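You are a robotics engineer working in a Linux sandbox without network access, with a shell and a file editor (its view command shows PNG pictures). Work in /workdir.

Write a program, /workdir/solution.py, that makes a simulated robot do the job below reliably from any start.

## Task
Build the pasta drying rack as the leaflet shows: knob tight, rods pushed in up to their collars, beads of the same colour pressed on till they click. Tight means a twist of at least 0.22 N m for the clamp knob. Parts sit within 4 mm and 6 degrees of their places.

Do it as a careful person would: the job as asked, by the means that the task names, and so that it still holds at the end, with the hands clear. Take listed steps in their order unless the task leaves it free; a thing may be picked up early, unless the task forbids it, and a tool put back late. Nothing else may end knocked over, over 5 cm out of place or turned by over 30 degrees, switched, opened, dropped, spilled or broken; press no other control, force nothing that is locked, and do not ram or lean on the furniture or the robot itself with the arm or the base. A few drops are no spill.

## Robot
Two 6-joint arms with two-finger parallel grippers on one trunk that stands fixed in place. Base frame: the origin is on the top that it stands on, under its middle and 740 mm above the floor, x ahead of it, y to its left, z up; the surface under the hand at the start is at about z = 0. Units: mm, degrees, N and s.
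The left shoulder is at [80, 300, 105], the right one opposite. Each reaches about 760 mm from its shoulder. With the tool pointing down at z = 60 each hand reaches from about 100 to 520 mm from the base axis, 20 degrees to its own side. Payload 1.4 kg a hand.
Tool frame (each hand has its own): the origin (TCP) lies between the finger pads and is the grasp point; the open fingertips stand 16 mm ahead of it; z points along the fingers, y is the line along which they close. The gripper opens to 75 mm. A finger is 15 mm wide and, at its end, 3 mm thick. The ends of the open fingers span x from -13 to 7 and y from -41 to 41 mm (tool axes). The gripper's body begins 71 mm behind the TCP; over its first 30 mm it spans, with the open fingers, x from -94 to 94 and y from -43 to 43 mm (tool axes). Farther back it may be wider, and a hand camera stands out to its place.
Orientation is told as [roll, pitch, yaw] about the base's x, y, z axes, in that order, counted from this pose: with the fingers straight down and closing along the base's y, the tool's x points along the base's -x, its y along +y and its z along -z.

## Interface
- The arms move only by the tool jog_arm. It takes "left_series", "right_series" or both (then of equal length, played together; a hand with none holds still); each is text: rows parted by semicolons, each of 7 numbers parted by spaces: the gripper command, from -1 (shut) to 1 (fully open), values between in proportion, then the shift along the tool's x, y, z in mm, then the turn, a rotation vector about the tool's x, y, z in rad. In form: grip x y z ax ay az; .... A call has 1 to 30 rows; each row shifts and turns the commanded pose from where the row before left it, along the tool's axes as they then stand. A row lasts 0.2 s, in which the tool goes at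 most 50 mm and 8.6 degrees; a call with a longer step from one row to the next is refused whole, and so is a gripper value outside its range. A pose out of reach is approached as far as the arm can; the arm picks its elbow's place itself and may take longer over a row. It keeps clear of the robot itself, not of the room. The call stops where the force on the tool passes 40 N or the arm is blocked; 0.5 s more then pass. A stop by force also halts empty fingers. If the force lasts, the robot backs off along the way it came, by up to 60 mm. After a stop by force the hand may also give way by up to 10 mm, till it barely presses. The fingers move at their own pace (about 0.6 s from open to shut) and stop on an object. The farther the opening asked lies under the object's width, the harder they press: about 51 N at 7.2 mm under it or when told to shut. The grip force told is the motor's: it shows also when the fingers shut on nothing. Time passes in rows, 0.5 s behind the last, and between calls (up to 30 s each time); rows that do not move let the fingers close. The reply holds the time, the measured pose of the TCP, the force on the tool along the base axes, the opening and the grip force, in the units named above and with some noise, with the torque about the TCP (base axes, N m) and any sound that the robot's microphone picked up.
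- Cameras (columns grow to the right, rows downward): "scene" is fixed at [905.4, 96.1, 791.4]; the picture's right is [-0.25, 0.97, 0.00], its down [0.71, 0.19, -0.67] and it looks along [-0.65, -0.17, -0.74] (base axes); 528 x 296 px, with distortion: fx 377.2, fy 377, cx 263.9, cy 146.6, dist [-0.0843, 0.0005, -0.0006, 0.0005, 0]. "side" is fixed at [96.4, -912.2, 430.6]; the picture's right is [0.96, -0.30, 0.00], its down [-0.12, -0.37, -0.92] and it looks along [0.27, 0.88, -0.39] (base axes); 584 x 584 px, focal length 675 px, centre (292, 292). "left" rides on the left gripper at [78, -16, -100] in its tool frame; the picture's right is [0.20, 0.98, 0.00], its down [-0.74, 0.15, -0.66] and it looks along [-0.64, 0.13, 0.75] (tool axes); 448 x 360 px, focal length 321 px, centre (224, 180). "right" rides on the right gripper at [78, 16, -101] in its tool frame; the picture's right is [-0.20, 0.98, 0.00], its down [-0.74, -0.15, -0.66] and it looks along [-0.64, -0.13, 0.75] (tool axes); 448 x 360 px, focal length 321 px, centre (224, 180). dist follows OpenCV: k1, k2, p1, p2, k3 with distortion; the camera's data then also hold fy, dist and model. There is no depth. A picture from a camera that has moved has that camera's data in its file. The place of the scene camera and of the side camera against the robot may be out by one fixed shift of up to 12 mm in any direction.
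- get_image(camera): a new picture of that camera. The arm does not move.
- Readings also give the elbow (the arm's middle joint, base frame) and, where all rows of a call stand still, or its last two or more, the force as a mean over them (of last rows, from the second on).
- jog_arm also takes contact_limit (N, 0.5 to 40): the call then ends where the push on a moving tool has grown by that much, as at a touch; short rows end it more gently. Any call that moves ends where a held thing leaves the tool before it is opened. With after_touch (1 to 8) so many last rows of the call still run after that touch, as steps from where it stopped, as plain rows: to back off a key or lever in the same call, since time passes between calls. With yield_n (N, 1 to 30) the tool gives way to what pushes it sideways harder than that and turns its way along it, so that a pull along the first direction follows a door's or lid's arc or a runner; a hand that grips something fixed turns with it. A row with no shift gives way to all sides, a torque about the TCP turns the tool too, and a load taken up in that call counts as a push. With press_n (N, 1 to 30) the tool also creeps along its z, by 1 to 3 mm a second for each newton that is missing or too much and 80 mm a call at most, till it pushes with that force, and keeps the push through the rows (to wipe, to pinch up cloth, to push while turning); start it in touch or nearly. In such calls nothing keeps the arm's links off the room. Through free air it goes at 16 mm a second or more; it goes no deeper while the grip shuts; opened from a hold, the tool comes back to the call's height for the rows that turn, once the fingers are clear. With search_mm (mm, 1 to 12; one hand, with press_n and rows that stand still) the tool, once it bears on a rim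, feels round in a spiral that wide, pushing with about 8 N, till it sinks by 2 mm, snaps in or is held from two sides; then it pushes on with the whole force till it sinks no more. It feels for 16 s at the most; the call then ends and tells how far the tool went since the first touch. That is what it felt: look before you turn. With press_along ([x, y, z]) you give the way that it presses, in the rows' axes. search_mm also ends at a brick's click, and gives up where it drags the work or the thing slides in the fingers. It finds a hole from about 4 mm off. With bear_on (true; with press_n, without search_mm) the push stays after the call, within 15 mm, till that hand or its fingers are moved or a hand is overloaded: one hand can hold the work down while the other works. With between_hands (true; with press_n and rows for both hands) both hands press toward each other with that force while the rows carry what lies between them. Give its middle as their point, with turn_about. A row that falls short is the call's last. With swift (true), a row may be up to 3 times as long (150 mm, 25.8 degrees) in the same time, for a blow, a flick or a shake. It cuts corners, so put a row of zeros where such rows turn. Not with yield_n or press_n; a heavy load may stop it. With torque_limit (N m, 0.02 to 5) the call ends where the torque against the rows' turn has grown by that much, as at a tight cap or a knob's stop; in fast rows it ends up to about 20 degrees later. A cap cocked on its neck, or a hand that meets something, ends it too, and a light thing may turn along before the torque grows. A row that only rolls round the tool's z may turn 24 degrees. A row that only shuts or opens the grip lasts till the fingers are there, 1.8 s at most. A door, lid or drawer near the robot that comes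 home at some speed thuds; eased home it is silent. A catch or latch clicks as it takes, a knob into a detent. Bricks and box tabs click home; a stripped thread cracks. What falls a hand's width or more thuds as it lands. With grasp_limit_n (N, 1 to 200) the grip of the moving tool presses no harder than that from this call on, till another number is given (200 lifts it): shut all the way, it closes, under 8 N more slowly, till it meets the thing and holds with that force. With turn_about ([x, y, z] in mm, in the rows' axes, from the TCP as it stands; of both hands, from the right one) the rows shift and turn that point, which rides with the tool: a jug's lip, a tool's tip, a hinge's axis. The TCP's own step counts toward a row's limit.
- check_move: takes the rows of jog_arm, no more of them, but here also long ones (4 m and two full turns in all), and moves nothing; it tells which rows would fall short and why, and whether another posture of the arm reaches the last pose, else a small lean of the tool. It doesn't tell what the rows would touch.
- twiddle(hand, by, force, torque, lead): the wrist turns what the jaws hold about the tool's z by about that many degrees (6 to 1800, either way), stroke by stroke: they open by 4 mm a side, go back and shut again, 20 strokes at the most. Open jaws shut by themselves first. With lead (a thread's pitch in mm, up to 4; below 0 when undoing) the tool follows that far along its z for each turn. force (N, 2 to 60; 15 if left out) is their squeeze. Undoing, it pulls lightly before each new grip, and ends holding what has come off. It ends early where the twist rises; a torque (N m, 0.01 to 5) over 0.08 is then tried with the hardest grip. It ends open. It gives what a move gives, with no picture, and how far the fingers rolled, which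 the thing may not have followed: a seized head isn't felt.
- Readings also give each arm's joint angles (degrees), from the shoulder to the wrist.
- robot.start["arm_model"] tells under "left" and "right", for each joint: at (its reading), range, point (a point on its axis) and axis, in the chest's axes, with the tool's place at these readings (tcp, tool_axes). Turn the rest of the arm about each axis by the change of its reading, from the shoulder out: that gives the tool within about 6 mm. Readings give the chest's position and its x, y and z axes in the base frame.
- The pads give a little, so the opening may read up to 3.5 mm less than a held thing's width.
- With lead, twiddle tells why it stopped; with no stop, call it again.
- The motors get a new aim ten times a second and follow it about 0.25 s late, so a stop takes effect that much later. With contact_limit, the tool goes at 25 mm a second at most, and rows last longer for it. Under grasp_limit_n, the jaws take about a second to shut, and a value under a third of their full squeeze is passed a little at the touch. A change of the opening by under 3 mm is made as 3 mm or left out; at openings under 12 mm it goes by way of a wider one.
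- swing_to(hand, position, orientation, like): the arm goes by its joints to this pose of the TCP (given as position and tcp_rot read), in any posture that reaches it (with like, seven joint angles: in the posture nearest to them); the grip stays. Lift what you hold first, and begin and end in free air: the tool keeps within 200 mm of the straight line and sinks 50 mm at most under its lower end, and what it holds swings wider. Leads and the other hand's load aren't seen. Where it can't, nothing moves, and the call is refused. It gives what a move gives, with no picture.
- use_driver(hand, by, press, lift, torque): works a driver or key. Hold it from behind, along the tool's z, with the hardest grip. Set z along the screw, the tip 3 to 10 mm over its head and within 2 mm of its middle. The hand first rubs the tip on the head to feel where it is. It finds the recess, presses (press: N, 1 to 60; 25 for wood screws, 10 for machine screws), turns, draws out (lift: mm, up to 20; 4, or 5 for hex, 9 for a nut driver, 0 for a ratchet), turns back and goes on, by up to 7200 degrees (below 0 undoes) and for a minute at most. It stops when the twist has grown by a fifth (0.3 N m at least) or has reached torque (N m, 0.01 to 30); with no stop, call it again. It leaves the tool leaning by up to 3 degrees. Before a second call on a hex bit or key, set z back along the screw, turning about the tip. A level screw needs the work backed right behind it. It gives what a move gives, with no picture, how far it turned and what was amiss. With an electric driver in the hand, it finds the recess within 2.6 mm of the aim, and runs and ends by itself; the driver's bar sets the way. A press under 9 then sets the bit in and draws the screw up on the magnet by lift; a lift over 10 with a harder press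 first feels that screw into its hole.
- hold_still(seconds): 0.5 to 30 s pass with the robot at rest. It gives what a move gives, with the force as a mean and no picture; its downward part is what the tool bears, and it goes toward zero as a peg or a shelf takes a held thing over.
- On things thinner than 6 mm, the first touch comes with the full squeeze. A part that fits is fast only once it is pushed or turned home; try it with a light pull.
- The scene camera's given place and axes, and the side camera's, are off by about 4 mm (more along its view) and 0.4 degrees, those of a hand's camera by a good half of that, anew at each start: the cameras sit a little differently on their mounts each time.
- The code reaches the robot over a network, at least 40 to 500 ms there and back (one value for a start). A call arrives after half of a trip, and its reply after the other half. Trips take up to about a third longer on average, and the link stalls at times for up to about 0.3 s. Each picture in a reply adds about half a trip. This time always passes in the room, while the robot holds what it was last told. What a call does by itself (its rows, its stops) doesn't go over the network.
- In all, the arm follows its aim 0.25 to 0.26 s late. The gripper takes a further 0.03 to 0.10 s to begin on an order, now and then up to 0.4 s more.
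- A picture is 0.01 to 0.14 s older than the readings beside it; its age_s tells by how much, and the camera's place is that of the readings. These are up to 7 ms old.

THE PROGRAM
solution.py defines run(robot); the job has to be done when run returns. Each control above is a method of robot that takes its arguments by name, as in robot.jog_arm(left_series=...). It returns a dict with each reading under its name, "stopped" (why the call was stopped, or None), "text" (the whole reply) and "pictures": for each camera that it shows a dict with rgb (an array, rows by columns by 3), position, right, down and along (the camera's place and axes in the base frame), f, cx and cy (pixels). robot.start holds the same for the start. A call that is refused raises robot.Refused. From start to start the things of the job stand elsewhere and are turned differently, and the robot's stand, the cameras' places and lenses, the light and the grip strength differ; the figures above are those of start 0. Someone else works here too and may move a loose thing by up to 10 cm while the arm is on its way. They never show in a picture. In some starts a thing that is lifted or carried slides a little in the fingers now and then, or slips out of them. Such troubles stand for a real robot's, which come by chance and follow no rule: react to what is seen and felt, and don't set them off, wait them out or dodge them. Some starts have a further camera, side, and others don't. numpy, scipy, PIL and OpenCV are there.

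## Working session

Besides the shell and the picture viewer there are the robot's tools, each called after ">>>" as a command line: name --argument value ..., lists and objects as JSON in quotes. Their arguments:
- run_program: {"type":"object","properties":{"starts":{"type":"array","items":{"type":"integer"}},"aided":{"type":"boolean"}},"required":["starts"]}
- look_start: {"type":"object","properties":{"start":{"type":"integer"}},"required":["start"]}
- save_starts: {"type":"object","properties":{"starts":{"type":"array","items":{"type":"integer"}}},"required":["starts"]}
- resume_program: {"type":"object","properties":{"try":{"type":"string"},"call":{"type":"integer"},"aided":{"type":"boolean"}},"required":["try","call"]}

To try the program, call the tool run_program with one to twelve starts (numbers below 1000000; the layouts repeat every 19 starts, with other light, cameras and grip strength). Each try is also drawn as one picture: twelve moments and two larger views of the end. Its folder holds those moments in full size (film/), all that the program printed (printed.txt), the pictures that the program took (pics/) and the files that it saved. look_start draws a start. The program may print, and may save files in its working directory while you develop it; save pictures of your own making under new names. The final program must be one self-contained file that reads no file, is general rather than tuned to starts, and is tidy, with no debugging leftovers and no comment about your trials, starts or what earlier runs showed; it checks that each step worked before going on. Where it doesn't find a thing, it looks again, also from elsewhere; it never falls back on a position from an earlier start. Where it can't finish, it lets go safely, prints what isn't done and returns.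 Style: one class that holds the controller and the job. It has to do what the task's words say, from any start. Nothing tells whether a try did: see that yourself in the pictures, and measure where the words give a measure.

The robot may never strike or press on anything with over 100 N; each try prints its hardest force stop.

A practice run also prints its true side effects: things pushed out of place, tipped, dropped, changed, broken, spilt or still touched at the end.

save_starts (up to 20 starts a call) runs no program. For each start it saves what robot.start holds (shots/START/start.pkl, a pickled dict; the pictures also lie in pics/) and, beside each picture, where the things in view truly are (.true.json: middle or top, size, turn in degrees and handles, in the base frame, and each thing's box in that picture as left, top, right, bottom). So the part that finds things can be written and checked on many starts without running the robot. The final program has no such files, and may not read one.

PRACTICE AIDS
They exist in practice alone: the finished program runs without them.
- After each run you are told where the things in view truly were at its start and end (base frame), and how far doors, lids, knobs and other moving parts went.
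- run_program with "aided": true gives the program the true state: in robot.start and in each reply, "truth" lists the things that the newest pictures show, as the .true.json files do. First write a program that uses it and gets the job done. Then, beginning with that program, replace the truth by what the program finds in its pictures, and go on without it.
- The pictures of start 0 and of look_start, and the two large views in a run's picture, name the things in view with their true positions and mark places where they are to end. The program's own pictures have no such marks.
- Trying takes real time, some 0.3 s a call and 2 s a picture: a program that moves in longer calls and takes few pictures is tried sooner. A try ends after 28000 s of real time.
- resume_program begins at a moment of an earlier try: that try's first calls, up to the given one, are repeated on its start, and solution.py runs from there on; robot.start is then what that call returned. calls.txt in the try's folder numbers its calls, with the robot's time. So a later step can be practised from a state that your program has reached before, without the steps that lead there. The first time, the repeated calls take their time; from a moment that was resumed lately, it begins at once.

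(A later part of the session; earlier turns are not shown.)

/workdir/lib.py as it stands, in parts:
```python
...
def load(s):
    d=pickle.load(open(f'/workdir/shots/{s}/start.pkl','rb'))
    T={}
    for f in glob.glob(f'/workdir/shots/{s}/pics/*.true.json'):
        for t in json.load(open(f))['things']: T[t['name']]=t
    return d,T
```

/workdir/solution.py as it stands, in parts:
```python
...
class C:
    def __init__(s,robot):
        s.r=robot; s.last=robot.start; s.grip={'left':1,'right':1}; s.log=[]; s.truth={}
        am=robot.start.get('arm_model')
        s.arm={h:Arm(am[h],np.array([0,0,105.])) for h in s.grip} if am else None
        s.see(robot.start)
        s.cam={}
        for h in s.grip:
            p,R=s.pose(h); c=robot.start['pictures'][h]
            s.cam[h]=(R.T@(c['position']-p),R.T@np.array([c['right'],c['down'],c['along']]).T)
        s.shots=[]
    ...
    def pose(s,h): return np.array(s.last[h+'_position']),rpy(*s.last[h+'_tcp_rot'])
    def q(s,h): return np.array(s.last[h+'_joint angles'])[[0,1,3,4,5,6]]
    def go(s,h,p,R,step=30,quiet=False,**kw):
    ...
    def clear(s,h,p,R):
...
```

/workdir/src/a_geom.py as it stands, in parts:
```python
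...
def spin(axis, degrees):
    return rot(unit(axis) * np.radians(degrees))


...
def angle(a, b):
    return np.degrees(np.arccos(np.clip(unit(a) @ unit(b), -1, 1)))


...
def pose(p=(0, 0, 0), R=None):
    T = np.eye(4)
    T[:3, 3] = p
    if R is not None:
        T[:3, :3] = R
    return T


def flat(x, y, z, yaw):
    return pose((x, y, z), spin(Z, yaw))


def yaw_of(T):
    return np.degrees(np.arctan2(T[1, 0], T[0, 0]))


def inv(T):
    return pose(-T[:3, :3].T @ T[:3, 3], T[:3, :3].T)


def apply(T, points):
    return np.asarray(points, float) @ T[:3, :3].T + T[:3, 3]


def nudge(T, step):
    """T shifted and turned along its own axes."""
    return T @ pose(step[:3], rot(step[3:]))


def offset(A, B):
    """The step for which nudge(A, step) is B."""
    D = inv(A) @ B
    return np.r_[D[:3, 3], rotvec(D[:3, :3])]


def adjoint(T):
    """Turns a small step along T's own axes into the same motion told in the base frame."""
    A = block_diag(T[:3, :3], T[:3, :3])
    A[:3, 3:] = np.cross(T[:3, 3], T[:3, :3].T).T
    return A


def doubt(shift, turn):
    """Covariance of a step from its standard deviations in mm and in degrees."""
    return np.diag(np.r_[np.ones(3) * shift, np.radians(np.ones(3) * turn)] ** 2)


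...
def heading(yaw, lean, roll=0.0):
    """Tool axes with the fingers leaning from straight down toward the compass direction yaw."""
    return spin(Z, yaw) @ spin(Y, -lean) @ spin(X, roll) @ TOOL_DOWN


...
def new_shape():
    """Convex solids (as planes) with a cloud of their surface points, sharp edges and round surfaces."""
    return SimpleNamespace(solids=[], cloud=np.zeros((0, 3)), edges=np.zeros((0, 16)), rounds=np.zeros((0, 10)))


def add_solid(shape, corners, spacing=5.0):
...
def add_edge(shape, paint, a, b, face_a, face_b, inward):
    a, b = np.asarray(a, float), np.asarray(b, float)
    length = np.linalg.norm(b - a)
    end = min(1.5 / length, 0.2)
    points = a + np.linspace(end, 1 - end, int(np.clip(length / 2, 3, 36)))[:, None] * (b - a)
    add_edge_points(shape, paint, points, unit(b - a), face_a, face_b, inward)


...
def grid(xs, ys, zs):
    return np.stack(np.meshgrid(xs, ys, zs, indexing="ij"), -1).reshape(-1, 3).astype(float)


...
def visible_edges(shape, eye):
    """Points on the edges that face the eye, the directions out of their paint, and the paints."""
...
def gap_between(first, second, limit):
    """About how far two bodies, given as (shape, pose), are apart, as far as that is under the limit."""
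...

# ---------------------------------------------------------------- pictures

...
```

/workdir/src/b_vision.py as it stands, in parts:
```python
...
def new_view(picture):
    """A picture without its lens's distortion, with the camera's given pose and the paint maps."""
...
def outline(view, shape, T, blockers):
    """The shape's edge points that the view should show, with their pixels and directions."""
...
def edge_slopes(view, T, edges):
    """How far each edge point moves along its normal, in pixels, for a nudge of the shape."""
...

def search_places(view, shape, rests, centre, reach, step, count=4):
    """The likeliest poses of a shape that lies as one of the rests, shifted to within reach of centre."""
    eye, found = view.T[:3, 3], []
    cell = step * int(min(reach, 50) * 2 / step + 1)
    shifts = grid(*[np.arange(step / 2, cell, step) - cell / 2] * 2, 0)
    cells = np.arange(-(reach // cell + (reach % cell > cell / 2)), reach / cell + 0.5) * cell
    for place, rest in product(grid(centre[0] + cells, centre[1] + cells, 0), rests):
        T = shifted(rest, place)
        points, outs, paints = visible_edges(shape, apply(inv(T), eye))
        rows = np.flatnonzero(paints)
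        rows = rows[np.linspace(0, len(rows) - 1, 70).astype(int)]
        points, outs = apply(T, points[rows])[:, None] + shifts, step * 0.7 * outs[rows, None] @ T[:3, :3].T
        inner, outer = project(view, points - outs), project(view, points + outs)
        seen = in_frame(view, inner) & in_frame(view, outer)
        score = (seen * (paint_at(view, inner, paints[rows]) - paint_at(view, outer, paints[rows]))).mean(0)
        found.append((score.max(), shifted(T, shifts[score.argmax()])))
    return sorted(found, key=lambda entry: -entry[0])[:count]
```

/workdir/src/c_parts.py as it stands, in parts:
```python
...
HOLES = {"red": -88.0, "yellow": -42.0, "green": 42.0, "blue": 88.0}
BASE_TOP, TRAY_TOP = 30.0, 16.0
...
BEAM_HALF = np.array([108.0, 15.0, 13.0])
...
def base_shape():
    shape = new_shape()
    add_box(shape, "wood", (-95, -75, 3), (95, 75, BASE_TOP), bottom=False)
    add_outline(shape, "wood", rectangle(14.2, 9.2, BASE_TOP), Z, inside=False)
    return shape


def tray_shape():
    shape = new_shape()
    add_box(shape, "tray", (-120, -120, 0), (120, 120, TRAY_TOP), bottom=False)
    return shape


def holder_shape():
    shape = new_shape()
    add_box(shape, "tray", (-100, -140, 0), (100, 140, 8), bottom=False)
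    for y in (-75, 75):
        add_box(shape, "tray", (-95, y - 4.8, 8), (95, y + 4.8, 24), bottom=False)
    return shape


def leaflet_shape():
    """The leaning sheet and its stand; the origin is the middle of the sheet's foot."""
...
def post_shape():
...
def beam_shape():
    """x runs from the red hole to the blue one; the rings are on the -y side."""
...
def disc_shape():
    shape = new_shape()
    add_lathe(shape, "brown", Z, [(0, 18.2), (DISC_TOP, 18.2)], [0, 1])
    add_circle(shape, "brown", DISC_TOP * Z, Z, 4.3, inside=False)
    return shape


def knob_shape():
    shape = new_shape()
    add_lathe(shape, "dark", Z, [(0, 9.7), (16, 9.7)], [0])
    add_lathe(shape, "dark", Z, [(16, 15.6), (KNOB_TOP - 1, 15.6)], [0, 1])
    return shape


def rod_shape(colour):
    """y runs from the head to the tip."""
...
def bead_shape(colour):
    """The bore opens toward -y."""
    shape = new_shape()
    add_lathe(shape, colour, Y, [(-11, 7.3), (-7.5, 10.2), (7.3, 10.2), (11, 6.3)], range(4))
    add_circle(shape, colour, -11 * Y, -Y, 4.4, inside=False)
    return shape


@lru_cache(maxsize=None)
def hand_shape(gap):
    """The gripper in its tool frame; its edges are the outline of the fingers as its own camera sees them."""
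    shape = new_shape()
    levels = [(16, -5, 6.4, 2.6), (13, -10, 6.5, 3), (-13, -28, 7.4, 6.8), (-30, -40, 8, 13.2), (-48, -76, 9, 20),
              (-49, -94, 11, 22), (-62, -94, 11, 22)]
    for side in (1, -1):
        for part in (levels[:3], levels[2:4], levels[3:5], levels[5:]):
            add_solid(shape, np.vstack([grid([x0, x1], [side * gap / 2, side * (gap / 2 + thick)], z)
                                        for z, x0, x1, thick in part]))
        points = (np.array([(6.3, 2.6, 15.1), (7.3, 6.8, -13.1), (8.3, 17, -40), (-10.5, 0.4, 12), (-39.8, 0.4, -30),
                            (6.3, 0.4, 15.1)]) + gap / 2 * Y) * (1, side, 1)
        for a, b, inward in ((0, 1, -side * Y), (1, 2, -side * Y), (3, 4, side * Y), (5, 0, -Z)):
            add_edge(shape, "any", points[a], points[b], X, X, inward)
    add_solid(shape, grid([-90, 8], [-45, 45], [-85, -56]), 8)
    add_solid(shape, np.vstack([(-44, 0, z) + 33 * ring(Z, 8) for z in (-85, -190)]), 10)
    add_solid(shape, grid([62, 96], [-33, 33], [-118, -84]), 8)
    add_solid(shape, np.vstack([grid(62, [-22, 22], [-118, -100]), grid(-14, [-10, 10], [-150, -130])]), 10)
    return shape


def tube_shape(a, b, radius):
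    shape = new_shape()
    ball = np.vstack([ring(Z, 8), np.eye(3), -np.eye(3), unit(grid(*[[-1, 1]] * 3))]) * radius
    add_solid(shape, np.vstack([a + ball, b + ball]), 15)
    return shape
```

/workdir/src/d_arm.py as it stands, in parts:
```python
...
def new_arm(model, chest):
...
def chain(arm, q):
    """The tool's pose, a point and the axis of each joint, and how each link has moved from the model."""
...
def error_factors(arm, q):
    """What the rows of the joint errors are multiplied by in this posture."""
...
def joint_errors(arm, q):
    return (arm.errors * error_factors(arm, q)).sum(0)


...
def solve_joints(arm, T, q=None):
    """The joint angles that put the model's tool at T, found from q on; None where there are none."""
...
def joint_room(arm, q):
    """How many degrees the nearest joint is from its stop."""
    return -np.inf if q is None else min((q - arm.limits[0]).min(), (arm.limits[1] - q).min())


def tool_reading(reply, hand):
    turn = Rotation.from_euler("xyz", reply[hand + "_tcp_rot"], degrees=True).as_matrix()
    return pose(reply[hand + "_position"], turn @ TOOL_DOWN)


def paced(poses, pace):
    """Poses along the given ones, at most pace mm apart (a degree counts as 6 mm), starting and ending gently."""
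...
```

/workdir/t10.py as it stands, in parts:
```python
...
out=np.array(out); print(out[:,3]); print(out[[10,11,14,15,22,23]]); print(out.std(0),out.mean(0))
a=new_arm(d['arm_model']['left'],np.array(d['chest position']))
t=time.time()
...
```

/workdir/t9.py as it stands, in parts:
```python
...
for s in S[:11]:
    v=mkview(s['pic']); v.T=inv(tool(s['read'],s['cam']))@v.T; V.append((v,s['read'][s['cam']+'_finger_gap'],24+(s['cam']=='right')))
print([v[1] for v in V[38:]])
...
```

```bash
cd /workdir && python3 - <<'E'
s=open('src/a_geom.py').read()
s=s.replace('''    return SimpleNamespace(solids=[], cloud=np.zeros((0, 3)), edges=np.zeros((0, 16)), rounds=np.zeros((0, 10)))
''','''    return SimpleNamespace(solids=[], cloud=np.zeros((0, 3)), centre=np.zeros(3), radius=0.0,
                           edges=np.zeros((0, 16)), rounds=np.zeros((0, 10)))
''')
open('src/a_geom.py','w').write(s)
s=open('src/c_parts.py').read()
i=s.index('        points = (np.array([(6.3'); j=s.index('    add_solid(shape, grid([-90, 8]')
s=s[:i]+s[j:]
s=s.replace('''    """The gripper in its tool frame; its edges are the outline of the fingers as its own camera sees them."""''','''    """The gripper with its camera, in the tool frame."""''')
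s=s.replace('''def tube_shape''','''def finger_outline():
    """The open fingers as their own camera sees them."""
    shape = new_shape()
    for side in (1, -1):
        points = np.array([(6.3, 40.1, 15.1), (7.3, 44.3, -13.1), (8.3, 54.5, -40), (-10.5, 37.9, 12),
                           (-39.8, 37.9, -30), (6.3, 37.9, 15.1)]) * (1, side, 1)
        for a, b, inward in ((0, 1, -side * Y), (1, 2, -side * Y), (3, 4, side * Y), (5, 0, -Z)):
            add_edge(shape, "any", points[a], points[b], X, X, inward)
    return shape


def tube_shape''')
open('src/c_parts.py','w').write(s)
E
cat > src/e_see.py <<'E'


# ---------------------------------------------------------------- the controller and the job

MODEL_DOUBT = doubt(0.2, 0.15)
LYING_DOUBT = doubt((30, 30, 0.3), (0.2, 0.2, 12))
LEAST_MATCH = 0.4
SURPRISE = 25.0


class RackBuilder:
    """Keeps one joint estimate of the arms' errors, the cameras and the parts, and builds the rack with it."""

    def __init__(self, robot):
        self.robot, self.random = robot, np.random.default_rng(0)
        self.spread, self.things, self.arms = np.zeros((0, 0)), {}, {}
        for hand in HANDS:
            self.arms[hand] = new_arm(robot.start["arm_model"][hand], np.array(robot.start["chest position"]))
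            self.arms[hand].slot = self.add_unknowns(np.diag(JOINT_DOUBTS.ravel() ** 2))
        self.read(robot.start)
        for hand, arm in self.arms.items():
            arm.mount = inv(arm.reading) @ new_view(robot.start["pictures"][hand]).T
            self.add_thing(hand + " camera", new_shape())
            self.put(hand + " camera", hand, arm.mount, doubt(2.5, 0.25))
            self.add_thing(hand + " fingers", finger_outline())
            self.put(hand + " fingers", hand, np.eye(4), doubt(0.15, 0.1))
        self.add_thing("mast", tube_shape((30, 0, 0), (-20, 0, 400), 45))
        self.put("mast", None, np.eye(4), doubt(0, 0))
        self.add_thing("tray", tray_shape(), turns=range(-45, 45, 8), step=9)
        self.add_thing("holder", holder_shape(), turns=range(-88, 90, 8), step=9)
        self.add_thing("leaflet", leaflet_shape(), turns=range(-30, 31, 5), step=10, loose=True)
        self.add_thing("base", base_shape(), turns=range(-90, 90, 10), step=9, loose=True)
        self.add_thing("post", post_shape(), turns=range(-90, 90, 30), step=6, level=-12, loose=True)
        self.add_thing("beam", beam_shape(), turns=range(0, 360, 6), step=6, level=BEAM_HALF[2], loose=True)
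        self.add_thing("disc", disc_shape(), loose=True)
        self.add_thing("knob", knob_shape(), loose=True)
        for colour in HOLES:
            self.add_thing(colour + " rod", rod_shape(colour), turns=range(0, 360, 4), level=21, loose=True)
            self.add_thing(colour + " bead", bead_shape(colour), turns=range(0, 360, 20), level=10, loose=True)

    # ------------------------------------------------------------ the estimate

    def add_unknowns(self, spread):
        first = len(self.spread)
        self.spread = block_diag(self.spread, spread)
        return slice(first, len(self.spread))

    def add_thing(self, name, shape, turns=(0,), step=4, level=0.0, loose=False):
        """turns and step tell how to search for it, and level how high its origin lies over what it rests on."""
        self.things[name] = SimpleNamespace(shape=shape, turns=turns, step=step, level=level, loose=loose, parent=None,
                                            local=None, lost=False, slot=self.add_unknowns(np.zeros((6, 6))))

    def known(self, name):
        return self.things[name].local is not None

    def put(self, name, parent, local, spread):
        """Starts a thing's estimate anew, as a pose on its parent (a hand, another thing or the table)."""
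        thing = self.things[name]
        thing.parent, thing.local, thing.lost = parent, local, False
        self.spread[thing.slot] = self.spread[:, thing.slot] = 0
        self.spread[thing.slot, thing.slot] = spread

    def loosen(self, name, spread):
        slot = self.things[name].slot
        self.spread[slot, slot] += spread

    def place(self, name):
        """Where a hand's tool or a thing truly is."""
        if name is None:
            return np.eye(4)
        if name in self.arms:
            return self.arms[name].true
        return self.place(self.things[name].parent) @ self.things[name].local

    def motions(self, name):
        """How a hand or thing moves in the base frame with each of the unknowns."""
        slopes = np.zeros((6, len(self.spread)))
        if name in self.arms:
            slopes[:, self.arms[name].slot] = self.arms[name].slopes
        elif name is not None:
            slopes = self.motions(self.things[name].parent)
            slopes[:, self.things[name].slot] += adjoint(self.place(name))
        return slopes

    def slopes_between(self, frame, name):
        """How a thing moves against a frame with each of the unknowns, along its own axes."""
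        return adjoint(inv(self.place(name))) @ (self.motions(name) - self.motions(frame))

    def spread_between(self, frame, name):
        slopes = self.slopes_between(frame, name)
        return slopes @ self.spread @ slopes.T

    def refresh(self, hand):
        arm = self.arms[hand]
        factors = error_factors(arm, arm.q)
        arm.true, points, axes, _ = chain(arm, arm.q + (arm.errors * factors).sum(0))
        twists = np.radians(np.c_[np.cross(points, axes), axes].T)
        arm.slopes = (twists[:, None] * factors).reshape(6, -1)

    def learn(self, slopes, information, pull):
        """One Kalman step; pull is the measured difference times its information."""
        shared = self.spread @ slopes.T
        gain = shared @ np.linalg.inv(np.eye(6) + information @ slopes @ shared)
        change = gain @ pull
        self.spread = self.spread - gain @ information @ shared.T
        self.spread = (self.spread + self.spread.T) / 2
        for thing in self.things.values():
            if thing.local is not None:
                thing.local = nudge(thing.local, change[thing.slot])
        for hand, arm in self.arms.items():
            arm.errors = arm.errors + change[arm.slot].reshape(arm.errors.shape)
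            self.refresh(hand)

    def expect(self, name, frame, local, spread):
        """Takes it as measured that a thing lies at a pose in a frame."""
        information = np.linalg.inv(spread)
        miss = offset(self.place(name), self.place(frame) @ local)
        self.learn(self.slopes_between(frame, name), information, information @ miss)

    def attach(self, name, parent):
        """From now on the thing moves with this parent."""
        thing, change = self.things[name], np.eye(len(self.spread))
        change[thing.slot] = self.slopes_between(parent, name)
        thing.parent, thing.local = parent, inv(self.place(parent)) @ self.place(name)
        self.spread = change @ self.spread @ change.T

    def note_posture(self, hand, reading, near):
        """Takes in a new reading of the tool; joints that have turned sit anew in their backlash."""
        arm = self.arms[hand]
        q = solve_joints(arm, reading, near)
        q = near if q is None else q
        turn = q - arm.q
        arm.play = np.clip(arm.play + turn / 0.15, -1, 1)
        kept = np.ones(len(self.spread))
        kept[arm.slot][-6:] = np.exp(-np.abs(turn) / 3)
        arm.errors[-1] *= kept[arm.slot][-6:]
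        self.spread *= np.outer(kept, kept)
        self.spread[arm.slot, arm.slot] += np.diag((1 - kept[arm.slot] ** 2) * JOINT_DOUBTS.ravel() ** 2)
        arm.q, arm.reading = q, reading
        self.refresh(hand)

    def read(self, reply):
        for hand, arm in self.arms.items():
            self.note_posture(hand, tool_reading(reply, hand), np.array(reply[hand + "_joint angles"])[arm.joints])
            arm.gap, arm.force = reply[hand + "_finger_gap"], np.array(reply[hand + "_force"])
        return reply

    # ------------------------------------------------------------ seeing

    def picture(self, hand):
        view = new_view(self.robot.get_image(camera=hand)["pictures"][hand])
        self.note_posture(hand, view.T @ inv(self.arms[hand].mount), self.arms[hand].q)
        view.camera = hand + " camera"
        view.T = self.place(view.camera)
        return view

    def blockers(self, but):
        """All that may hide a thing from a camera."""
        bodies = [(thing.shape, self.place(name), 0.7) for name, thing in self.things.items()
                  if name != but and thing.local is not None and thing.shape.solids and name != "mast"]
        for hand, arm in self.arms.items():
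            bodies.append((hand_shape(round(arm.gap), camera=False), arm.true, 1.0))
        return bodies

    def track(self, view, name, start=None):
        """Fits a thing near its expected pose. Tells whether it is there, or None if the view doesn't show it."""
        thing, expected, spread = self.things[name], self.place(name), self.spread_between(view.camera, name)
        blockers = self.blockers(name) if thing.shape.solids else []
        edges = outline(view, thing.shape, expected if start is None else start, blockers)
        if len(edges.points) < 20 or np.ptp(edges.pixels, axis=0).max() < 14:
            return None
        slopes = edge_slopes(view, expected, edges)
        blur = np.sqrt(((slopes @ spread) * slopes).sum(1).mean())
        room = 4 * spread + doubt(0.8, 0.6)
        starts = [expected if start is None else start]
        if blur > 2.5 and start is None:
            starts += [nudge(expected, step) for step in self.random.multivariate_normal(np.zeros(6), spread, 5)]
        fits = [fit_edges(view, thing.shape, T, expected, room, blockers, int(np.clip(3 + 2 * blur, 4, 12)))
                for T in starts]
        fit = max(filter(None, fits), key=lambda fit: fit.match * fit.count ** 0.3, default=None)
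        if fit is None or fit.match < LEAST_MATCH:
            return False
        step = offset(expected, fit.T)
        noise = MODEL_DOUBT + sight_doubt(view, fit) + 0.02 * np.diag(step ** 2)
        if step @ np.linalg.solve(spread + noise, step) > SURPRISE:
            if thing.loose:
                self.loosen(name, np.outer(step, step))
            else:
                noise = noise + np.outer(step, step)
        soften = np.linalg.inv(np.eye(6) + fit.information @ noise)
        pull = (fit.information + np.linalg.inv(room)) @ step
        self.learn(self.slopes_between(view.camera, name), soften @ fit.information, soften @ pull)
        view.T, thing.lost = self.place(view.camera), False
        return True

    def ground(self, point, but=None):
        """What lies under a point of the base frame, and how high its top is."""
        for name, top in (("base", BASE_TOP), ("tray", TRAY_TOP), ("holder", 8.0)):
            if name != but and self.known(name):
                local = apply(inv(self.place(name)), point)
                if (np.abs(local[:2]) < self.things[name].shape.high[:2]).all():
                    return name, top
        return None, 0.0

    def find(self, view, name, centre, reach, levels=(0.0,), turns=None):
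        """Searches a view for a thing that lies, on one of the levels, within reach of a centre."""
        thing, blockers, found = self.things[name], self.blockers(name), []
        for level in levels:
            rests = [flat(0, 0, level + thing.level, turn) for turn in (thing.turns if turns is None else turns)]
            for score, T in search_places(view, thing.shape, rests, centre, reach, thing.step):
                if score > 0.08 and (len(levels) == 1 or self.ground(T[:3, 3], name)[1] == level):
                    sway = adjoint(inv(T)) @ self.motions(view.camera)
                    fit = fit_edges(view, thing.shape, T, T, sway @ self.spread @ sway.T + LYING_DOUBT, blockers, 14)
                    if fit is not None:
                        share = fit.count / len(visible_edges(thing.shape, apply(inv(T), view.T[:3, 3]))[0])
                        found.append((fit.match * min(share / 0.4, 1) * share ** 0.15, T, fit))
        worth, T, fit = max(found, key=lambda entry: entry[0], default=(0, None, None))
        if worth < LEAST_MATCH:
            return False
        if self.known(name):
            step = offset(self.place(name), fit.T)
            if step @ np.linalg.solve(self.spread_between(view.camera, name) + doubt(1, 1), step) < SURPRISE:
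                return bool(self.track(view, name, fit.T))
        self.put(name, None, T, LYING_DOUBT)
        return bool(self.track(view, name, fit.T))

    def look(self, hand, *names):
        """Takes a picture, improves the estimate by the fixed things and the named ones, and tells which it saw."""
        view = self.picture(hand)
        for name in ("tray", "holder"):
            if self.known(name):
                self.track(view, name)
        view.seen = {name: self.track(view, name) for name in names if self.known(name)}
        return view
E
cat > src/f_move.py <<'E'

    # ------------------------------------------------------------ planning

    def aim(self, hand, T, near=None):
        """The joint readings at which the tool truly is at T, or None where that is out of reach."""
        arm = self.arms[hand]
        q = solve_joints(arm, T, near)
        q = None if q is None else q - joint_errors(arm, q)
        return q if joint_room(arm, q) > 1.5 and q[2] > 12 else None

    def bodies(self, hand, q, gap=None):
        """The arm's foot and links and its gripper in a posture."""
        arm = self.arms[hand]
        T, _, _, links = chain(arm, q + joint_errors(arm, q))
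        return [*zip(arm.links, links), (hand_shape(round(arm.gap if gap is None else gap)), T)]

    def carried(self, name, hand):
        parent = self.things[name].parent
        return parent == hand or parent in self.things and self.carried(parent, hand)

    def obstacles(self, hand, but=()):
        names = [name for name, thing in self.things.items() if name not in but and thing.local is not None
                 and thing.shape.solids and not self.carried(name, hand)]
        bodies = [(self.things[name].shape, self.place(name)) for name in names]
        return bodies if OTHER[hand] in but else bodies + self.bodies(OTHER[hand], self.arms[OTHER[hand]].q)

    def clearance(self, hand, q, obstacles, limit, gap=None, load=True):
        """The least distance, up to the limit, of the arm and its load from the obstacles, the table and itself."""
        bodies = self.bodies(hand, q, gap)
        held, moving = self.arms[hand].held, bodies[-1:]
        if held and load:
            moving.append((self.things[held].shape, bodies[-1][1] @ self.things[held].local))
        for body in moving:
            limit = min(limit, apply(body[1], body[0].cloud)[:, 2].min())
            for own in bodies[:2]:
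                limit = gap_between(body, own, limit)
        for body, obstacle in product(moving + bodies[1:-1], obstacles):
            limit = gap_between(body, obstacle, limit)
        return limit

    def route(self, hand, goal, margin):
        """Postures by which the arm gets to the goal posture clear of everything, or None."""
        arm, obstacles = self.arms[hand], self.obstacles(hand)
        ends = [self.clearance(hand, q, obstacles, margin) - 1.5 for q in (arm.q, goal)]
        nodes = [arm.q, goal, (arm.q + goal) / 2]
        nodes += [q - (0, lift, 0, 0, 0, 0) for q in nodes for lift in (7, 15, 28)]
        nodes += [nodes[self.random.integers(len(nodes))] + self.random.normal(size=6) * (22, 14, 14, 18, 12, 30)
                  - (0, 12, 0, 0, 0, 0) for _ in range(70)]
        nodes = nodes[:2] + [q for q in nodes[2:] if joint_room(arm, q) > 4 and 20 < q[2] < 130 and q[1] > -60]
        scale = np.array([6, 6, 5, 3, 2.5, 2])
        cost = np.linalg.norm((np.array(nodes)[:, None] - nodes) * scale, axis=2) + 40
        free, tried = set(), set()
        while len(tried) < 150:
            lengths, before = dijkstra(cost, indices=0, return_predecessors=True)
            if not np.isfinite(lengths[1]):
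                break
            way = [1]
            while way[0]:
                way.insert(0, before[way[0]])
            for a, b in zip(way, way[1:]):
                if (a, b) not in free:
                    tried.add((a, b))
                    if b > 1 and self.clearance(hand, nodes[b], obstacles, margin) < margin:
                        cost[b] = cost[:, b] = np.inf
                        break
                    steps = np.linspace(nodes[a], nodes[b], int(cost[a, b] / 16) + 2)[1:-1]
                    needs = [min(margin, *(ends[i] + 0.12 * np.linalg.norm((q - nodes[i]) * scale) for i in (0, 1)))
                             for q in steps]
                    if any(self.clearance(hand, steps[i], obstacles, margin) < needs[i]
                           for i in self.random.permutation(len(steps))):
                        cost[a, b] = cost[b, a] = np.inf
                        break
                    free.add((a, b))
            else:
                return [nodes[i] for i in way]
        return None

    # ------------------------------------------------------------ moving

    def drive(self, hand, poses, **options):
        """Leads the tool through poses as the motors read them; the reply also tells whether all were played."""
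        arm = self.arms[hand]
        rows = [" ".join(f"{value:.5f}" for value in (arm.grip, *offset(a, b)))
                for a, b in zip([arm.reading, *poses], poses)]
        for first in range(0, len(rows), 30):
            reply = self.read(self.robot.jog_arm(**{hand + "_series": ";".join(rows[first:first + 30])}, **options))
            reply["done"] = not reply["stopped"] and "out of reach" not in reply["text"]
            if not reply["done"]:
                break
        return reply

    def swing(self, hand, postures):
        """Goes through postures, straight in the joints."""
        arm = self.arms[hand]
        steps = np.vstack([np.linspace(a, b, 12)[:-1] for a, b in zip(postures, postures[1:])] + postures[-1:])
        reply = self.drive(hand, paced([chain(arm, q)[0] for q in steps], 30 if arm.held else 45))
        last = postures[-1] - postures[-2]
        arm.play = np.where(np.abs(last) > 1, np.sign(last), arm.play)
        self.refresh(hand)
        return reply["done"]

    def travel(self, hand, T, margin=14.0):
        """Takes the tool to T on a free way."""
        goal = self.aim(hand, T)
        way = None if goal is None else self.route(hand, goal, margin) or self.route(hand, goal, margin / 2)
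        return way is not None and self.swing(hand, way)

    def move(self, hand, T, pace=15.0, **options):
        """Takes the tool straight to T."""
        arm = self.arms[hand]
        q = solve_joints(arm, T, arm.q)
        goal = T @ inv(arm.true) @ arm.reading if q is None else chain(arm, q - joint_errors(arm, q))[0]
        return self.drive(hand, paced([arm.reading, goal], pace), **options)

    def settle(self, hand, goal, point=(0, 0, 0), within=0.6, tries=6):
        """Works the joints' friction off until a point of the tool is where it would be at the goal."""
        for _ in range(tries):
            now = self.place(hand)
            if (np.linalg.norm(apply(now, point) - apply(goal, point)) < within
                    and np.degrees(np.linalg.norm(offset(now, goal)[3:])) < 1.2 * within):
                return True
            if not self.move(hand, goal)["done"]:
                break
        return False

    def set_gap(self, hand, gap, force=None):
        arm = self.arms[hand]
        arm.grip = float(np.clip(2 * gap / FULL_GAP - 1, -1, 1))
        return self.drive(hand, [arm.reading], **({"grasp_limit_n": force} if force else {}))
E
cat > src/g_job.py <<'E'

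    # ------------------------------------------------------------ the job

    def survey(self):
        """Lifts both hands and finds the trays, the base and the leaflet, learning the arms' errors on the way."""
        for hand, arm in self.arms.items():
            self.move(hand, pose((*arm.reading[:2, 3], 230), heading(0, 28)), 30)
            self.swing(hand, [arm.q, self.lookout(hand, 0)])
        for hand, arm in self.arms.items():
            for turn in (58, 30, 0):
                self.swing(hand, [arm.q, self.lookout(hand, turn)])
                view = self.picture(hand)

    def lookout(self, hand, turn):
        """A posture high up and near the arm's foot, turned toward the other arm."""
        arm = self.arms[hand]
        turn *= -np.sign(arm.foot[1])
        return solve_joints(arm, pose(arm.foot + spin(Z, turn) @ (190, 0, 205), heading(turn, 11)))

    def build(self):
        self.survey()
E
cat > src/z_run.py <<'E'


def run(robot):
    RackBuilder(robot).build()
E
python3 - <<'E'
s=open('/workdir/src/c_parts.py').read()
s=s.replace("def hand_shape(gap):","def hand_shape(gap, camera=True):").replace('''    add_solid(shape, grid([62, 96], [-33, 33], [-118, -84]), 8)
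    add_solid(shape, np.vstack([grid(62, [-22, 22], [-118, -100]), grid(-14, [-10, 10], [-150, -130])]), 10)
''','''    if camera:
        add_solid(shape, grid([62, 96], [-33, 33], [-118, -84]), 8)
        add_solid(shape, np.vstack([grid(62, [-22, 22], [-118, -100]), grid(-14, [-10, 10], [-150, -130])]), 10)
''').replace("The gripper with its camera, in the tool frame.","The gripper in its tool frame.")
open('/workdir/src/c_parts.py','w').write(s)
s=open('/workdir/src/b_vision.py').read()
s=s.replace('''def search_places''','''def sight_doubt(view, fit):
    """How wrong a fit's distance may be, since blur and rounded edges change a thing's size in the picture."""
    sight = apply(inv(fit.T), view.T[:3, 3]) - fit.edges.points.mean(0)
    sight = np.r_[sight * 0.6 / np.ptp(fit.edges.pixels, axis=0).mean(), 0, 0, 0]
    return np.outer(sight, sight)


def search_places''')
open('/workdir/src/b_vision.py','w').write(s)
E
cat > devh.py <<'E'


# ======================= DEV HARNESS =======================
import pickle, time, traceback, os
np.set_printoptions(linewidth=200, suppress=True, precision=2)
class Rec:
    def __init__(s, robot, n0=0):
        s.r = robot; s.start = robot.start; s.Refused = robot.Refused; s.calls = []; s.n = n0; s.truth = {}; s.t = 0; s.see(robot.start)
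    def see(s, r):
        tr = r.get('truth') or []
        if isinstance(tr, dict): tr = tr['things']
        for t in tr: s.truth[t['name']] = dict(t, n=s.n)
        s.t = r.get('time', s.t)
    def __getattr__(s, k):
        f = getattr(s.r, k)
        def call(**kw):
            r = f(**kw); s.n += 1; s.see(r); s.calls.append((s.n, k, kw, dict(r))); return r
        return call
LOG = None
def say(*a):
    global LOG
    if LOG is None: LOG = open('log.txt', 'w')
    print(*a, file=LOG, flush=True)
def fmt(T): return '%s y%.1f t%.1f' % (T[:3, 3].round(1), yaw_of(T), angle(T[:3, 2], Z))
_fit = fit_edges; FITS = []
def fit_edges(*a, **k):
    f = _fit(*a, **k); FITS.append(f); return f
class Dev(RackBuilder):
    marks = {}
    def picture(s, hand):
        v = super().picture(hand); v.n = s.robot.n; say('#%d t%.0f PIC %s' % (v.n, s.robot.t, hand)); return v
    def track(s, view, name, *a, **k):
        FITS.clear(); T0 = inv(view.T) @ s.place(name); W0 = s.place(name); r = super().track(view, name, *a, **k)
        F = [f for f in FITS if f]
        if F:
            f = max(F, key=lambda f: f.match * f.count ** .3); o = offset(W0, f.T)
            s.marks.setdefault(getattr(view, 'n', 0), []).append((name, r, f.edges.pixels.astype(np.float32), f.support.astype(np.float32)))
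            if name not in ('tray', 'holder') or not r or np.abs(o[:3]).max() > 2:
                say('    %-12s %s m%.2f n%d d%s %s -> %s' % (name, r, f.match, f.count, o[:3].round(1), np.degrees(o[3:]).round(1), fmt(s.place(name))))
        return r
    def find(s, view, name, *a, **k):
        t = time.time(); r = super().find(view, name, *a, **k); say('   find', name, r, '%.1fs' % (time.time() - t)); return r
    def drive(s, hand, poses, **o):
        a = s.arms[hand]; p0 = a.true[:3, 3]; r = super().drive(hand, poses, **o)
        known = ('time', 'left', 'right', 'chest')
        extra = [l for l in r['text'].split('\n') if not l.startswith(known) or 'reach' in l or ' hand' in l]
        say('#%d t%.0f %s %dr %s d%s at%s e%s F%s M%s gap%.1f/%.0f %s' % (s.robot.n, s.robot.t, hand[0], len(poses), {k: np.round(v, 2).tolist() for k, v in o.items()} or '', (a.true[:3, 3] - p0).round(1), a.true[:3, 3].round(1),
            (a.reading[:3, 3] - poses[-1][:3, 3]).round(1), a.force, r[hand + '_moment'], a.gap, r[hand + '_finger_force'], ' | '.join(extra)))
        return r
    def mark(s, tag):
        d = {k: v for k, v in s.__dict__.items() if k != 'robot'}
        pickle.dump((s.robot.n, d), open('ck_%s.pkl' % tag.replace(' ', '_'), 'wb')); say('=== CHECKPOINT', tag, s.robot.n)
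    def dump(s):
        for c in s.robot.calls:
            for p in c[3].get('pictures', {}).values():
                if 'rgb' in p and not KEEP: p['jpg'] = cv2.imencode('.jpg', p.pop('rgb'), [1, 95])[1]
        pickle.dump(dict(start=s.robot.start, calls=s.robot.calls, marks=s.marks), open('log.pkl', 'wb'))
def run(robot):
    if RESUME:
        n, d = pickle.load(open(RESUME, 'rb')); c = Dev.__new__(Dev); c.__dict__.update(d); c.robot = Rec(robot, n)
        if 'left_position' in robot.start: c.read(robot.start)
    else: c = Dev(Rec(robot))
    try: script(c)
    except BaseException: say(traceback.format_exc()); print(traceback.format_exc()[-700:])
    c.dump(); print('calls', c.robot.n, 'pics', sum(k[1] == 'get_image' for k in c.robot.calls), 'cpu %.0f' % time.process_time())
KEEP = True; RESUME = None
def script(c): c.build()
E
cat > mk.sh <<'E'
#!/bin/bash
# mk.sh            -> final program;  mk.sh dev [script.py] -> with logging harness
cd /workdir; cat src/[a-z]_*.py > solution.py
if [ "$1" = dev ]; then cat devh.py >> solution.py; [ -n "$2" ] && cat "$2" >> solution.py; fi
python3 -m py_compile solution.py && wc -l solution.py
E
chmod +x mk.sh; ./mk.sh dev
```

```text
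1120 solution.py
```

>>> run_program --starts '[0,3,4,9,13,16,18]' --aided true

```text
start 0: the program ran to its end; ended at 25 s after 16 calls; force stops 0; side effects: none; picture: runs/007_start0/film.png
truly, at the start (base frame, mm): pasta rack base middle [394.0, -35.0, 15.0], turned 1.0 degrees; pasta rack post middle [475.0, 280.0, 95.0], turned -90.0 degrees; pasta rack beam middle [395.0, 115.0, 29.0], turned -90.0 degrees; clamp disc middle [420.0, 280.0, 22.0], turned -90.0 degrees; red drying rod middle [355.0, -346.0, 29.0], turned 5.0 degrees; yellow drying rod middle [405.0, -342.0, 29.0], turned 5.0 degrees; green drying rod middle [455.0, -337.0, 29.0], turned 5.0 degrees; blue drying rod middle [305.0, -351.0, 29.0], turned 5.0 degrees; clamp knob middle [484.0, 178.0, 31.0], turned 113.0 degrees; red end bead middle [310.0, 205.0, 26.0], turned 160.0 degrees; yellow end bead middle [365.0, 205.0, 26.0], turned 160.0 degrees; green end bead middle [310.0, 280.0, 26.0], turned 160.0 degrees; blue end bead middle [365.0, 280.0, 26.0], turned 160.0 degrees; rod holder middle [379.0, -344.0, 15.0], turned -85.0 degrees; pasta rack parts holder middle [395.0, 195.0, 9.0], turned -90.0 degrees; pasta drying rack leaflet middle [615.0, -40.0, 133.0], turned -90.0 degrees
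truly, at the end (base frame, mm): pasta rack base middle [394.0, -35.0, 15.0], turned 1.0 degrees; pasta rack post middle [475.0, 280.0, 95.0], turned -90.0 degrees; pasta rack beam middle [395.0, 115.0, 29.0], turned -90.0 degrees; clamp disc middle [420.0, 280.0, 22.0], turned -90.0 degrees; red drying rod middle [355.0, -346.0, 29.0], turned 5.0 degrees; yellow drying rod middle [405.0, -342.0, 29.0], turned 5.0 degrees; green drying rod middle [455.0, -337.0, 29.0], turned 5.0 degrees; blue drying rod middle [305.0, -351.0, 29.0], turned 5.0 degrees; clamp knob middle [484.0, 178.0, 31.0], turned 113.0 degrees; red end bead middle [310.0, 205.0, 26.0], turned 160.0 degrees; yellow end bead middle [365.0, 205.0, 26.0], turned 160.0 degrees; green end bead middle [310.0, 280.0, 26.0], turned 160.0 degrees; blue end bead middle [365.0, 280.0, 26.0], turned 160.0 degrees; rod holder middle [379.0, -344.0, 15.0], turned -85.0 degrees; pasta rack parts holder middle [395.0, 195.0, 9.0], turned -90.0 degrees
calls 16 pics 6 cpu 1

start 3: the program ran to its end; ended at 22 s after 16 calls; force stops 0; side effects: none; picture: runs/007_start3/film.png
truly, at the start (base frame, mm): pasta rack base middle [222.0, 3.0, 15.0], turned -91.0 degrees; pasta rack post middle [325.0, 330.0, 95.0], turned -90.0 degrees; pasta rack beam middle [245.0, 165.0, 29.0], turned -90.0 degrees; clamp disc middle [270.0, 330.0, 22.0], turned -90.0 degrees; red drying rod middle [228.0, -234.0, 29.0], turned 0.0 degrees; yellow drying rod middle [278.0, -234.0, 29.0], turned 0.0 degrees; green drying rod middle [328.0, -234.0, 29.0], turned 0.0 degrees; blue drying rod middle [178.0, -234.0, 29.0], turned 0.0 degrees; clamp knob middle [259.0, 269.0, 31.0], turned -164.0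 degrees; red end bead middle [160.0, 255.0, 26.0], turned 160.0 degrees; yellow end bead middle [215.0, 255.0, 26.0], turned 160.0 degrees; green end bead middle [160.0, 330.0, 26.0], turned 160.0 degrees; blue end bead middle [215.0, 330.0, 26.0], turned 160.0 degrees; pasta rack parts holder middle [245.0, 245.0, 9.0], turned -90.0 degrees; rod holder middle [252.0, -234.0, 15.0], turned -90.0 degrees; pasta drying rack leaflet middle [465.0, 10.0, 133.0], turned -90.0 degrees
truly, at the end (base frame, mm): pasta rack base middle [222.0, 3.0, 15.0], turned -91.0 degrees; pasta rack post middle [325.0, 330.0, 95.0], turned -90.0 degrees; pasta rack beam middle [245.0, 165.0, 29.0], turned -90.0 degrees; clamp disc middle [270.0, 330.0, 22.0], turned -90.0 degrees; red drying rod middle [228.0, -234.0, 29.0], turned 0.0 degrees; yellow drying rod middle [278.0, -234.0, 29.0], turned 0.0 degrees; green drying rod middle [328.0, -234.0, 29.0], turned 0.0 degrees; blue drying rod middle [178.0, -234.0, 29.0], turned 0.0 degrees; clamp knob middle [259.0, 269.0, 31.0], turned -164.0 degrees; red end bead middle [160.0, 255.0, 26.0], turned 160.0 degrees; yellow end bead middle [215.0, 255.0, 26.0], turned 160.0 degrees; green end bead middle [160.0, 330.0, 26.0], turned 160.0 degrees; blue end bead middle [215.0, 330.0, 26.0], turned 160.0 degrees; pasta rack parts holder middle [245.0, 245.0, 9.0], turned -90.0 degrees; rod holder middle [252.0, -234.0, 15.0], turned -90.0 degrees; pasta drying rack leaflet middle [465.0, 10.0, 133.0], turned -90.0 degrees
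calls 16 pics 6 cpu 1

start 4: the program ran to its end; ended at 29 s after 16 calls; force stops 0; side effects: none; picture: runs/007_start4/film.png
truly, at the start (base frame, mm): pasta rack base middle [232.0, -33.0, 15.0], turned -86.0 degrees; pasta rack post middle [375.0, 280.0, 95.0], turned -90.0 degrees; pasta rack beam middle [206.0, 123.0, 29.0], turned -70.0 degrees; clamp disc middle [363.0, 233.0, 22.0], turned 171.0 degrees; red drying rod middle [264.0, -300.0, 29.0], turned -1.0 degrees; yellow drying rod middle [314.0, -301.0, 29.0], turned -1.0 degrees; green drying rod middle [364.0, -302.0, 29.0], turned -1.0 degrees; blue drying rod middle [214.0, -299.0, 29.0], turned -1.0 degrees; clamp knob middle [357.0, 168.0, 31.0], turned 104.0 degrees; red end bead middle [210.0, 205.0, 26.0], turned 160.0 degrees; yellow end bead middle [265.0, 205.0, 26.0], turned 160.0 degrees; green end bead middle [210.0, 280.0, 26.0], turned 160.0 degrees; blue end bead middle [265.0, 280.0, 26.0], turned 160.0 degrees; rod holder middle [288.0, -300.0, 15.0], turned -91.0 degrees; pasta rack parts holder middle [295.0, 195.0, 9.0], turned -90.0 degrees; pasta drying rack leaflet middle [515.0, -40.0, 133.0], turned -90.0 degrees
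truly, at the end (base frame, mm): pasta rack base middle [232.0, -33.0, 15.0], turned -86.0 degrees; pasta rack post middle [375.0, 280.0, 95.0], turned -90.0 degrees; pasta rack beam middle [206.0, 123.0, 29.0], turned -70.0 degrees; clamp disc middle [363.0, 233.0, 22.0], turned 171.0 degrees; red drying rod middle [264.0, -300.0, 29.0], turned -1.0 degrees; yellow drying rod middle [314.0, -301.0, 29.0], turned -1.0 degrees; green drying rod middle [364.0, -302.0, 29.0], turned -1.0 degrees; blue drying rod middle [214.0, -299.0, 29.0], turned -1.0 degrees; clamp knob middle [357.0, 168.0, 31.0], turned 104.0 degrees; red end bead middle [210.0, 205.0, 26.0], turned 160.0 degrees; yellow end bead middle [265.0, 205.0, 26.0], turned 160.0 degrees; green end bead middle [210.0, 280.0, 26.0], turned 160.0 degrees; blue end bead middle [265.0, 280.0, 26.0], turned 160.0 degrees; rod holder middle [288.0, -300.0, 15.0], turned -91.0 degrees; pasta rack parts holder middle [295.0, 195.0, 9.0], turned -90.0 degrees; pasta drying rack leaflet middle [515.0, -40.0, 133.0], turned -90.0 degrees
calls 16 pics 6 cpu 1

start 9: the program ran to its end; ended at 24 s after 16 calls; force stops 0; side effects: none; picture: runs/007_start9/film.png
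truly, at the start (base frame, mm): pasta rack base middle [246.0, -32.0, 15.0], turned 97.0 degrees; pasta rack post middle [415.0, 279.0, 95.0], turned -92.0 degrees; pasta rack beam middle [316.0, 139.0, 29.0], turned 83.0 degrees; clamp disc middle [360.0, 282.0, 22.0], turned -92.0 degrees; red drying rod middle [318.0, -324.0, 29.0], turned 4.0 degrees; yellow drying rod middle [368.0, -320.0, 29.0], turned 4.0 degrees; green drying rod middle [418.0, -316.0, 29.0], turned 4.0 degrees; blue drying rod middle [268.0, -328.0, 29.0], turned 4.0 degrees; clamp knob middle [542.0, 236.0, 15.0], turned 85.0 degrees; red end bead middle [247.0, 211.0, 26.0], turned 157.0 degrees; yellow end bead middle [302.0, 209.0, 26.0], turned 157.0 degrees; green end bead middle [250.0, 286.0, 26.0], turned 157.0 degrees; blue end bead middle [305.0, 284.0, 26.0], turned 157.0 degrees; rod holder middle [343.0, -322.0, 15.0], turned -86.0 degrees; pasta rack parts holder middle [331.0, 198.0, 9.0], turned -92.0 degrees; pasta drying rack leaflet middle [565.0, -40.0, 133.0], turned -90.0 degrees
truly, at the end (base frame, mm): pasta rack base middle [246.0, -32.0, 15.0], turned 97.0 degrees; pasta rack post middle [415.0, 279.0, 95.0], turned -92.0 degrees; pasta rack beam middle [316.0, 139.0, 29.0], turned 83.0 degrees; clamp disc middle [360.0, 282.0, 22.0], turned -92.0 degrees; red drying rod middle [318.0, -324.0, 29.0], turned 4.0 degrees; yellow drying rod middle [368.0, -320.0, 29.0], turned 4.0 degrees; green drying rod middle [418.0, -316.0, 29.0], turned 4.0 degrees; blue drying rod middle [268.0, -328.0, 29.0], turned 4.0 degrees; clamp knob middle [542.0, 236.0, 15.0], turned 85.0 degrees; red end bead middle [247.0, 211.0, 26.0], turned 157.0 degrees; yellow end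 bead middle [302.0, 209.0, 26.0], turned 157.0 degrees; green end bead middle [250.0, 286.0, 26.0], turned 157.0 degrees; blue end bead middle [305.0, 284.0, 26.0], turned 157.0 degrees; rod holder middle [343.0, -322.0, 15.0], turned -86.0 degrees; pasta rack parts holder middle [331.0, 198.0, 9.0], turned -92.0 degrees; pasta drying rack leaflet middle [565.0, -40.0, 133.0], turned -90.0 degrees
calls 16 pics 6 cpu 1

start 13: the program ran to its end; ended at 22 s after 16 calls; force stops 0; side effects: none; picture: runs/007_start13/film.png
truly, at the start (base frame, mm): pasta rack base middle [305.0, -79.0, 15.0], turned -90.0 degrees; pasta rack post middle [418.0, 250.0, 95.0], turned -88.0 degrees; pasta rack beam middle [266.0, 73.0, 29.0], turned -99.0 degrees; clamp disc middle [417.0, 85.0, 22.0], turned 97.0 degrees; red drying rod middle [308.0, -393.0, 29.0], turned -9.0 degrees; yellow drying rod middle [357.0, -401.0, 29.0], turned -9.0 degrees; green drying rod middle [407.0, -409.0, 29.0], turned -9.0 degrees; blue drying rod middle [259.0, -385.0, 29.0], turned -9.0 degrees; clamp knob middle [423.0, 159.0, 31.0], turned -71.0 degrees; red end bead middle [255.0, 170.0, 26.0], turned 162.0 degrees; yellow end bead middle [310.0, 171.0, 26.0], turned 162.0 degrees; green end bead middle [253.0, 245.0, 26.0], turned 162.0 degrees; blue end bead middle [308.0, 246.0, 26.0], turned 162.0 degrees; rod holder middle [332.0, -397.0, 15.0], turned -99.0 degrees; pasta rack parts holder middle [340.0, 162.0, 9.0], turned -88.0 degrees; pasta drying rack leaflet middle [565.0, -90.0, 133.0], turned -90.0 degrees
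truly, at the end (base frame, mm): pasta rack base middle [305.0, -79.0, 15.0], turned -90.0 degrees; pasta rack post middle [418.0, 250.0, 95.0], turned -88.0 degrees; pasta rack beam middle [266.0, 73.0, 29.0], turned -99.0 degrees; clamp disc middle [417.0, 85.0, 22.0], turned 97.0 degrees; red drying rod middle [308.0, -393.0, 29.0], turned -9.0 degrees; yellow drying rod middle [357.0, -401.0, 29.0], turned -9.0 degrees; green drying rod middle [407.0, -409.0, 29.0], turned -9.0 degrees; blue drying rod middle [259.0, -385.0, 29.0], turned -9.0 degrees; clamp knob middle [423.0, 159.0, 31.0], turned -71.0 degrees; red end bead middle [255.0, 170.0, 26.0], turned 162.0 degrees; yellow end bead middle [310.0, 171.0, 26.0], turned 162.0 degrees; green end bead middle [253.0, 245.0, 26.0], turned 162.0 degrees; blue end bead middle [308.0, 246.0, 26.0], turned 162.0 degrees; rod holder middle [332.0, -397.0, 15.0], turned -99.0 degrees; pasta rack parts holder middle [340.0, 162.0, 9.0], turned -88.0 degrees; pasta drying rack leaflet middle [565.0, -90.0, 133.0], turned -90.0 degrees
calls 16 pics 6 cpu 1

start 16: the program ran to its end; ended at 23 s after 16 calls; force stops 0; side effects: none; picture: runs/007_start16/film.png
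truly, at the start (base frame, mm): pasta rack base middle [222.0, -88.0, 15.0], turned -86.0 degrees; pasta rack post middle [363.0, 224.0, 95.0], turned -95.0 degrees; pasta rack beam middle [210.0, 74.0, 29.0], turned -67.0 degrees; clamp disc middle [308.0, 229.0, 22.0], turned -95.0 degrees; red drying rod middle [263.0, -342.0, 29.0], turned -2.0 degrees; yellow drying rod middle [313.0, -344.0, 29.0], turned -2.0 degrees; green drying rod middle [363.0, -346.0, 29.0], turned -2.0 degrees; blue drying rod middle [213.0, -340.0, 29.0], turned -2.0 degrees; clamp knob middle [353.0, 122.0, 31.0], turned -25.0 degrees; red end bead middle [192.0, 163.0, 26.0], turned 155.0 degrees; yellow end bead middle [247.0, 158.0, 26.0], turned 155.0 degrees; green end bead middle [198.0, 238.0, 26.0], turned 155.0 degrees; blue end bead middle [253.0, 233.0, 26.0], turned 155.0 degrees; rod holder middle [288.0, -343.0, 15.0], turned -92.0 degrees; pasta rack parts holder middle [276.0, 146.0, 9.0], turned -95.0 degrees; pasta drying rack leaflet middle [515.0, -90.0, 133.0], turned -90.0 degrees
truly, at the end (base frame, mm): pasta rack base middle [222.0, -88.0, 15.0], turned -86.0 degrees; pasta rack post middle [363.0, 224.0, 95.0], turned -95.0 degrees; pasta rack beam middle [210.0, 74.0, 29.0], turned -67.0 degrees; clamp disc middle [308.0, 229.0, 22.0], turned -95.0 degrees; red drying rod middle [263.0, -342.0, 29.0], turned -2.0 degrees; yellow drying rod middle [313.0, -344.0, 29.0], turned -2.0 degrees; green drying rod middle [363.0, -346.0, 29.0], turned -2.0 degrees; blue drying rod middle [213.0, -340.0, 29.0], turned -2.0 degrees; clamp knob middle [353.0, 122.0, 31.0], turned -25.0 degrees; red end bead middle [192.0, 163.0, 26.0], turned 155.0 degrees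; yellow end bead middle [247.0, 158.0, 26.0], turned 155.0 degrees; green end bead middle [198.0, 238.0, 26.0], turned 155.0 degrees; blue end bead middle [253.0, 233.0, 26.0], turned 155.0 degrees; rod holder middle [288.0, -343.0, 15.0], turned -92.0 degrees; pasta rack parts holder middle [276.0, 146.0, 9.0], turned -95.0 degrees; pasta drying rack leaflet middle [515.0, -90.0, 133.0], turned -90.0 degrees
calls 16 pics 6 cpu 1

start 18: the program ran to its end; ended at 24 s after 16 calls; force stops 0; side effects: none; picture: runs/007_start18/film.png
truly, at the start (base frame, mm): pasta rack base middle [284.0, -92.0, 15.0], turned 76.0 degrees; pasta rack post middle [454.0, 239.0, 95.0], turned -87.0 degrees; pasta rack beam middle [384.0, 70.0, 29.0], turned -87.0 degrees; clamp disc middle [400.0, 236.0, 22.0], turned -87.0 degrees; red drying rod middle [354.0, -380.0, 29.0], turned 0.0 degrees; yellow drying rod middle [404.0, -380.0, 29.0], turned 0.0 degrees; green drying rod middle [454.0, -380.0, 29.0], turned 0.0 degrees; blue drying rod middle [304.0, -380.0, 29.0], turned 0.0 degrees; clamp knob middle [456.0, 182.0, 31.0], turned -176.0 degrees; red end bead middle [294.0, 155.0, 26.0], turned 163.0 degrees; yellow end bead middle [349.0, 158.0, 26.0], turned 163.0 degrees; green end bead middle [290.0, 230.0, 26.0], turned 163.0 degrees; blue end bead middle [345.0, 233.0, 26.0], turned 163.0 degrees; pasta rack parts holder middle [379.0, 150.0, 9.0], turned -87.0 degrees; rod holder middle [379.0, -380.0, 15.0], turned -90.0 degrees; pasta drying rack leaflet middle [615.0, -90.0, 133.0], turned -90.0 degrees
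truly, at the end (base frame, mm): pasta rack base middle [284.0, -92.0, 15.0], turned 76.0 degrees; pasta rack post middle [454.0, 239.0, 95.0], turned -87.0 degrees; pasta rack beam middle [384.0, 70.0, 29.0], turned -87.0 degrees; clamp disc middle [400.0, 236.0, 22.0], turned -87.0 degrees; red drying rod middle [354.0, -380.0, 29.0], turned 0.0 degrees; yellow drying rod middle [404.0, -380.0, 29.0], turned 0.0 degrees; green drying rod middle [454.0, -380.0, 29.0], turned 0.0 degrees; blue drying rod middle [304.0, -380.0, 29.0], turned 0.0 degrees; clamp knob middle [456.0, 182.0, 31.0], turned -176.0 degrees; red end bead middle [294.0, 155.0, 26.0], turned 163.0 degrees; yellow end bead middle [349.0, 158.0, 26.0], turned 163.0 degrees; green end bead middle [290.0, 230.0, 26.0], turned 163.0 degrees; blue end bead middle [345.0, 233.0, 26.0], turned 163.0 degrees; rod holder middle [379.0, -380.0, 15.0], turned -90.0 degrees; pasta rack parts holder middle [379.0, 150.0, 9.0], turned -87.0 degrees; pasta drying rack leaflet middle [615.0, -90.0, 133.0], turned -90.0 degrees
calls 16 pics 6 cpu 1
```

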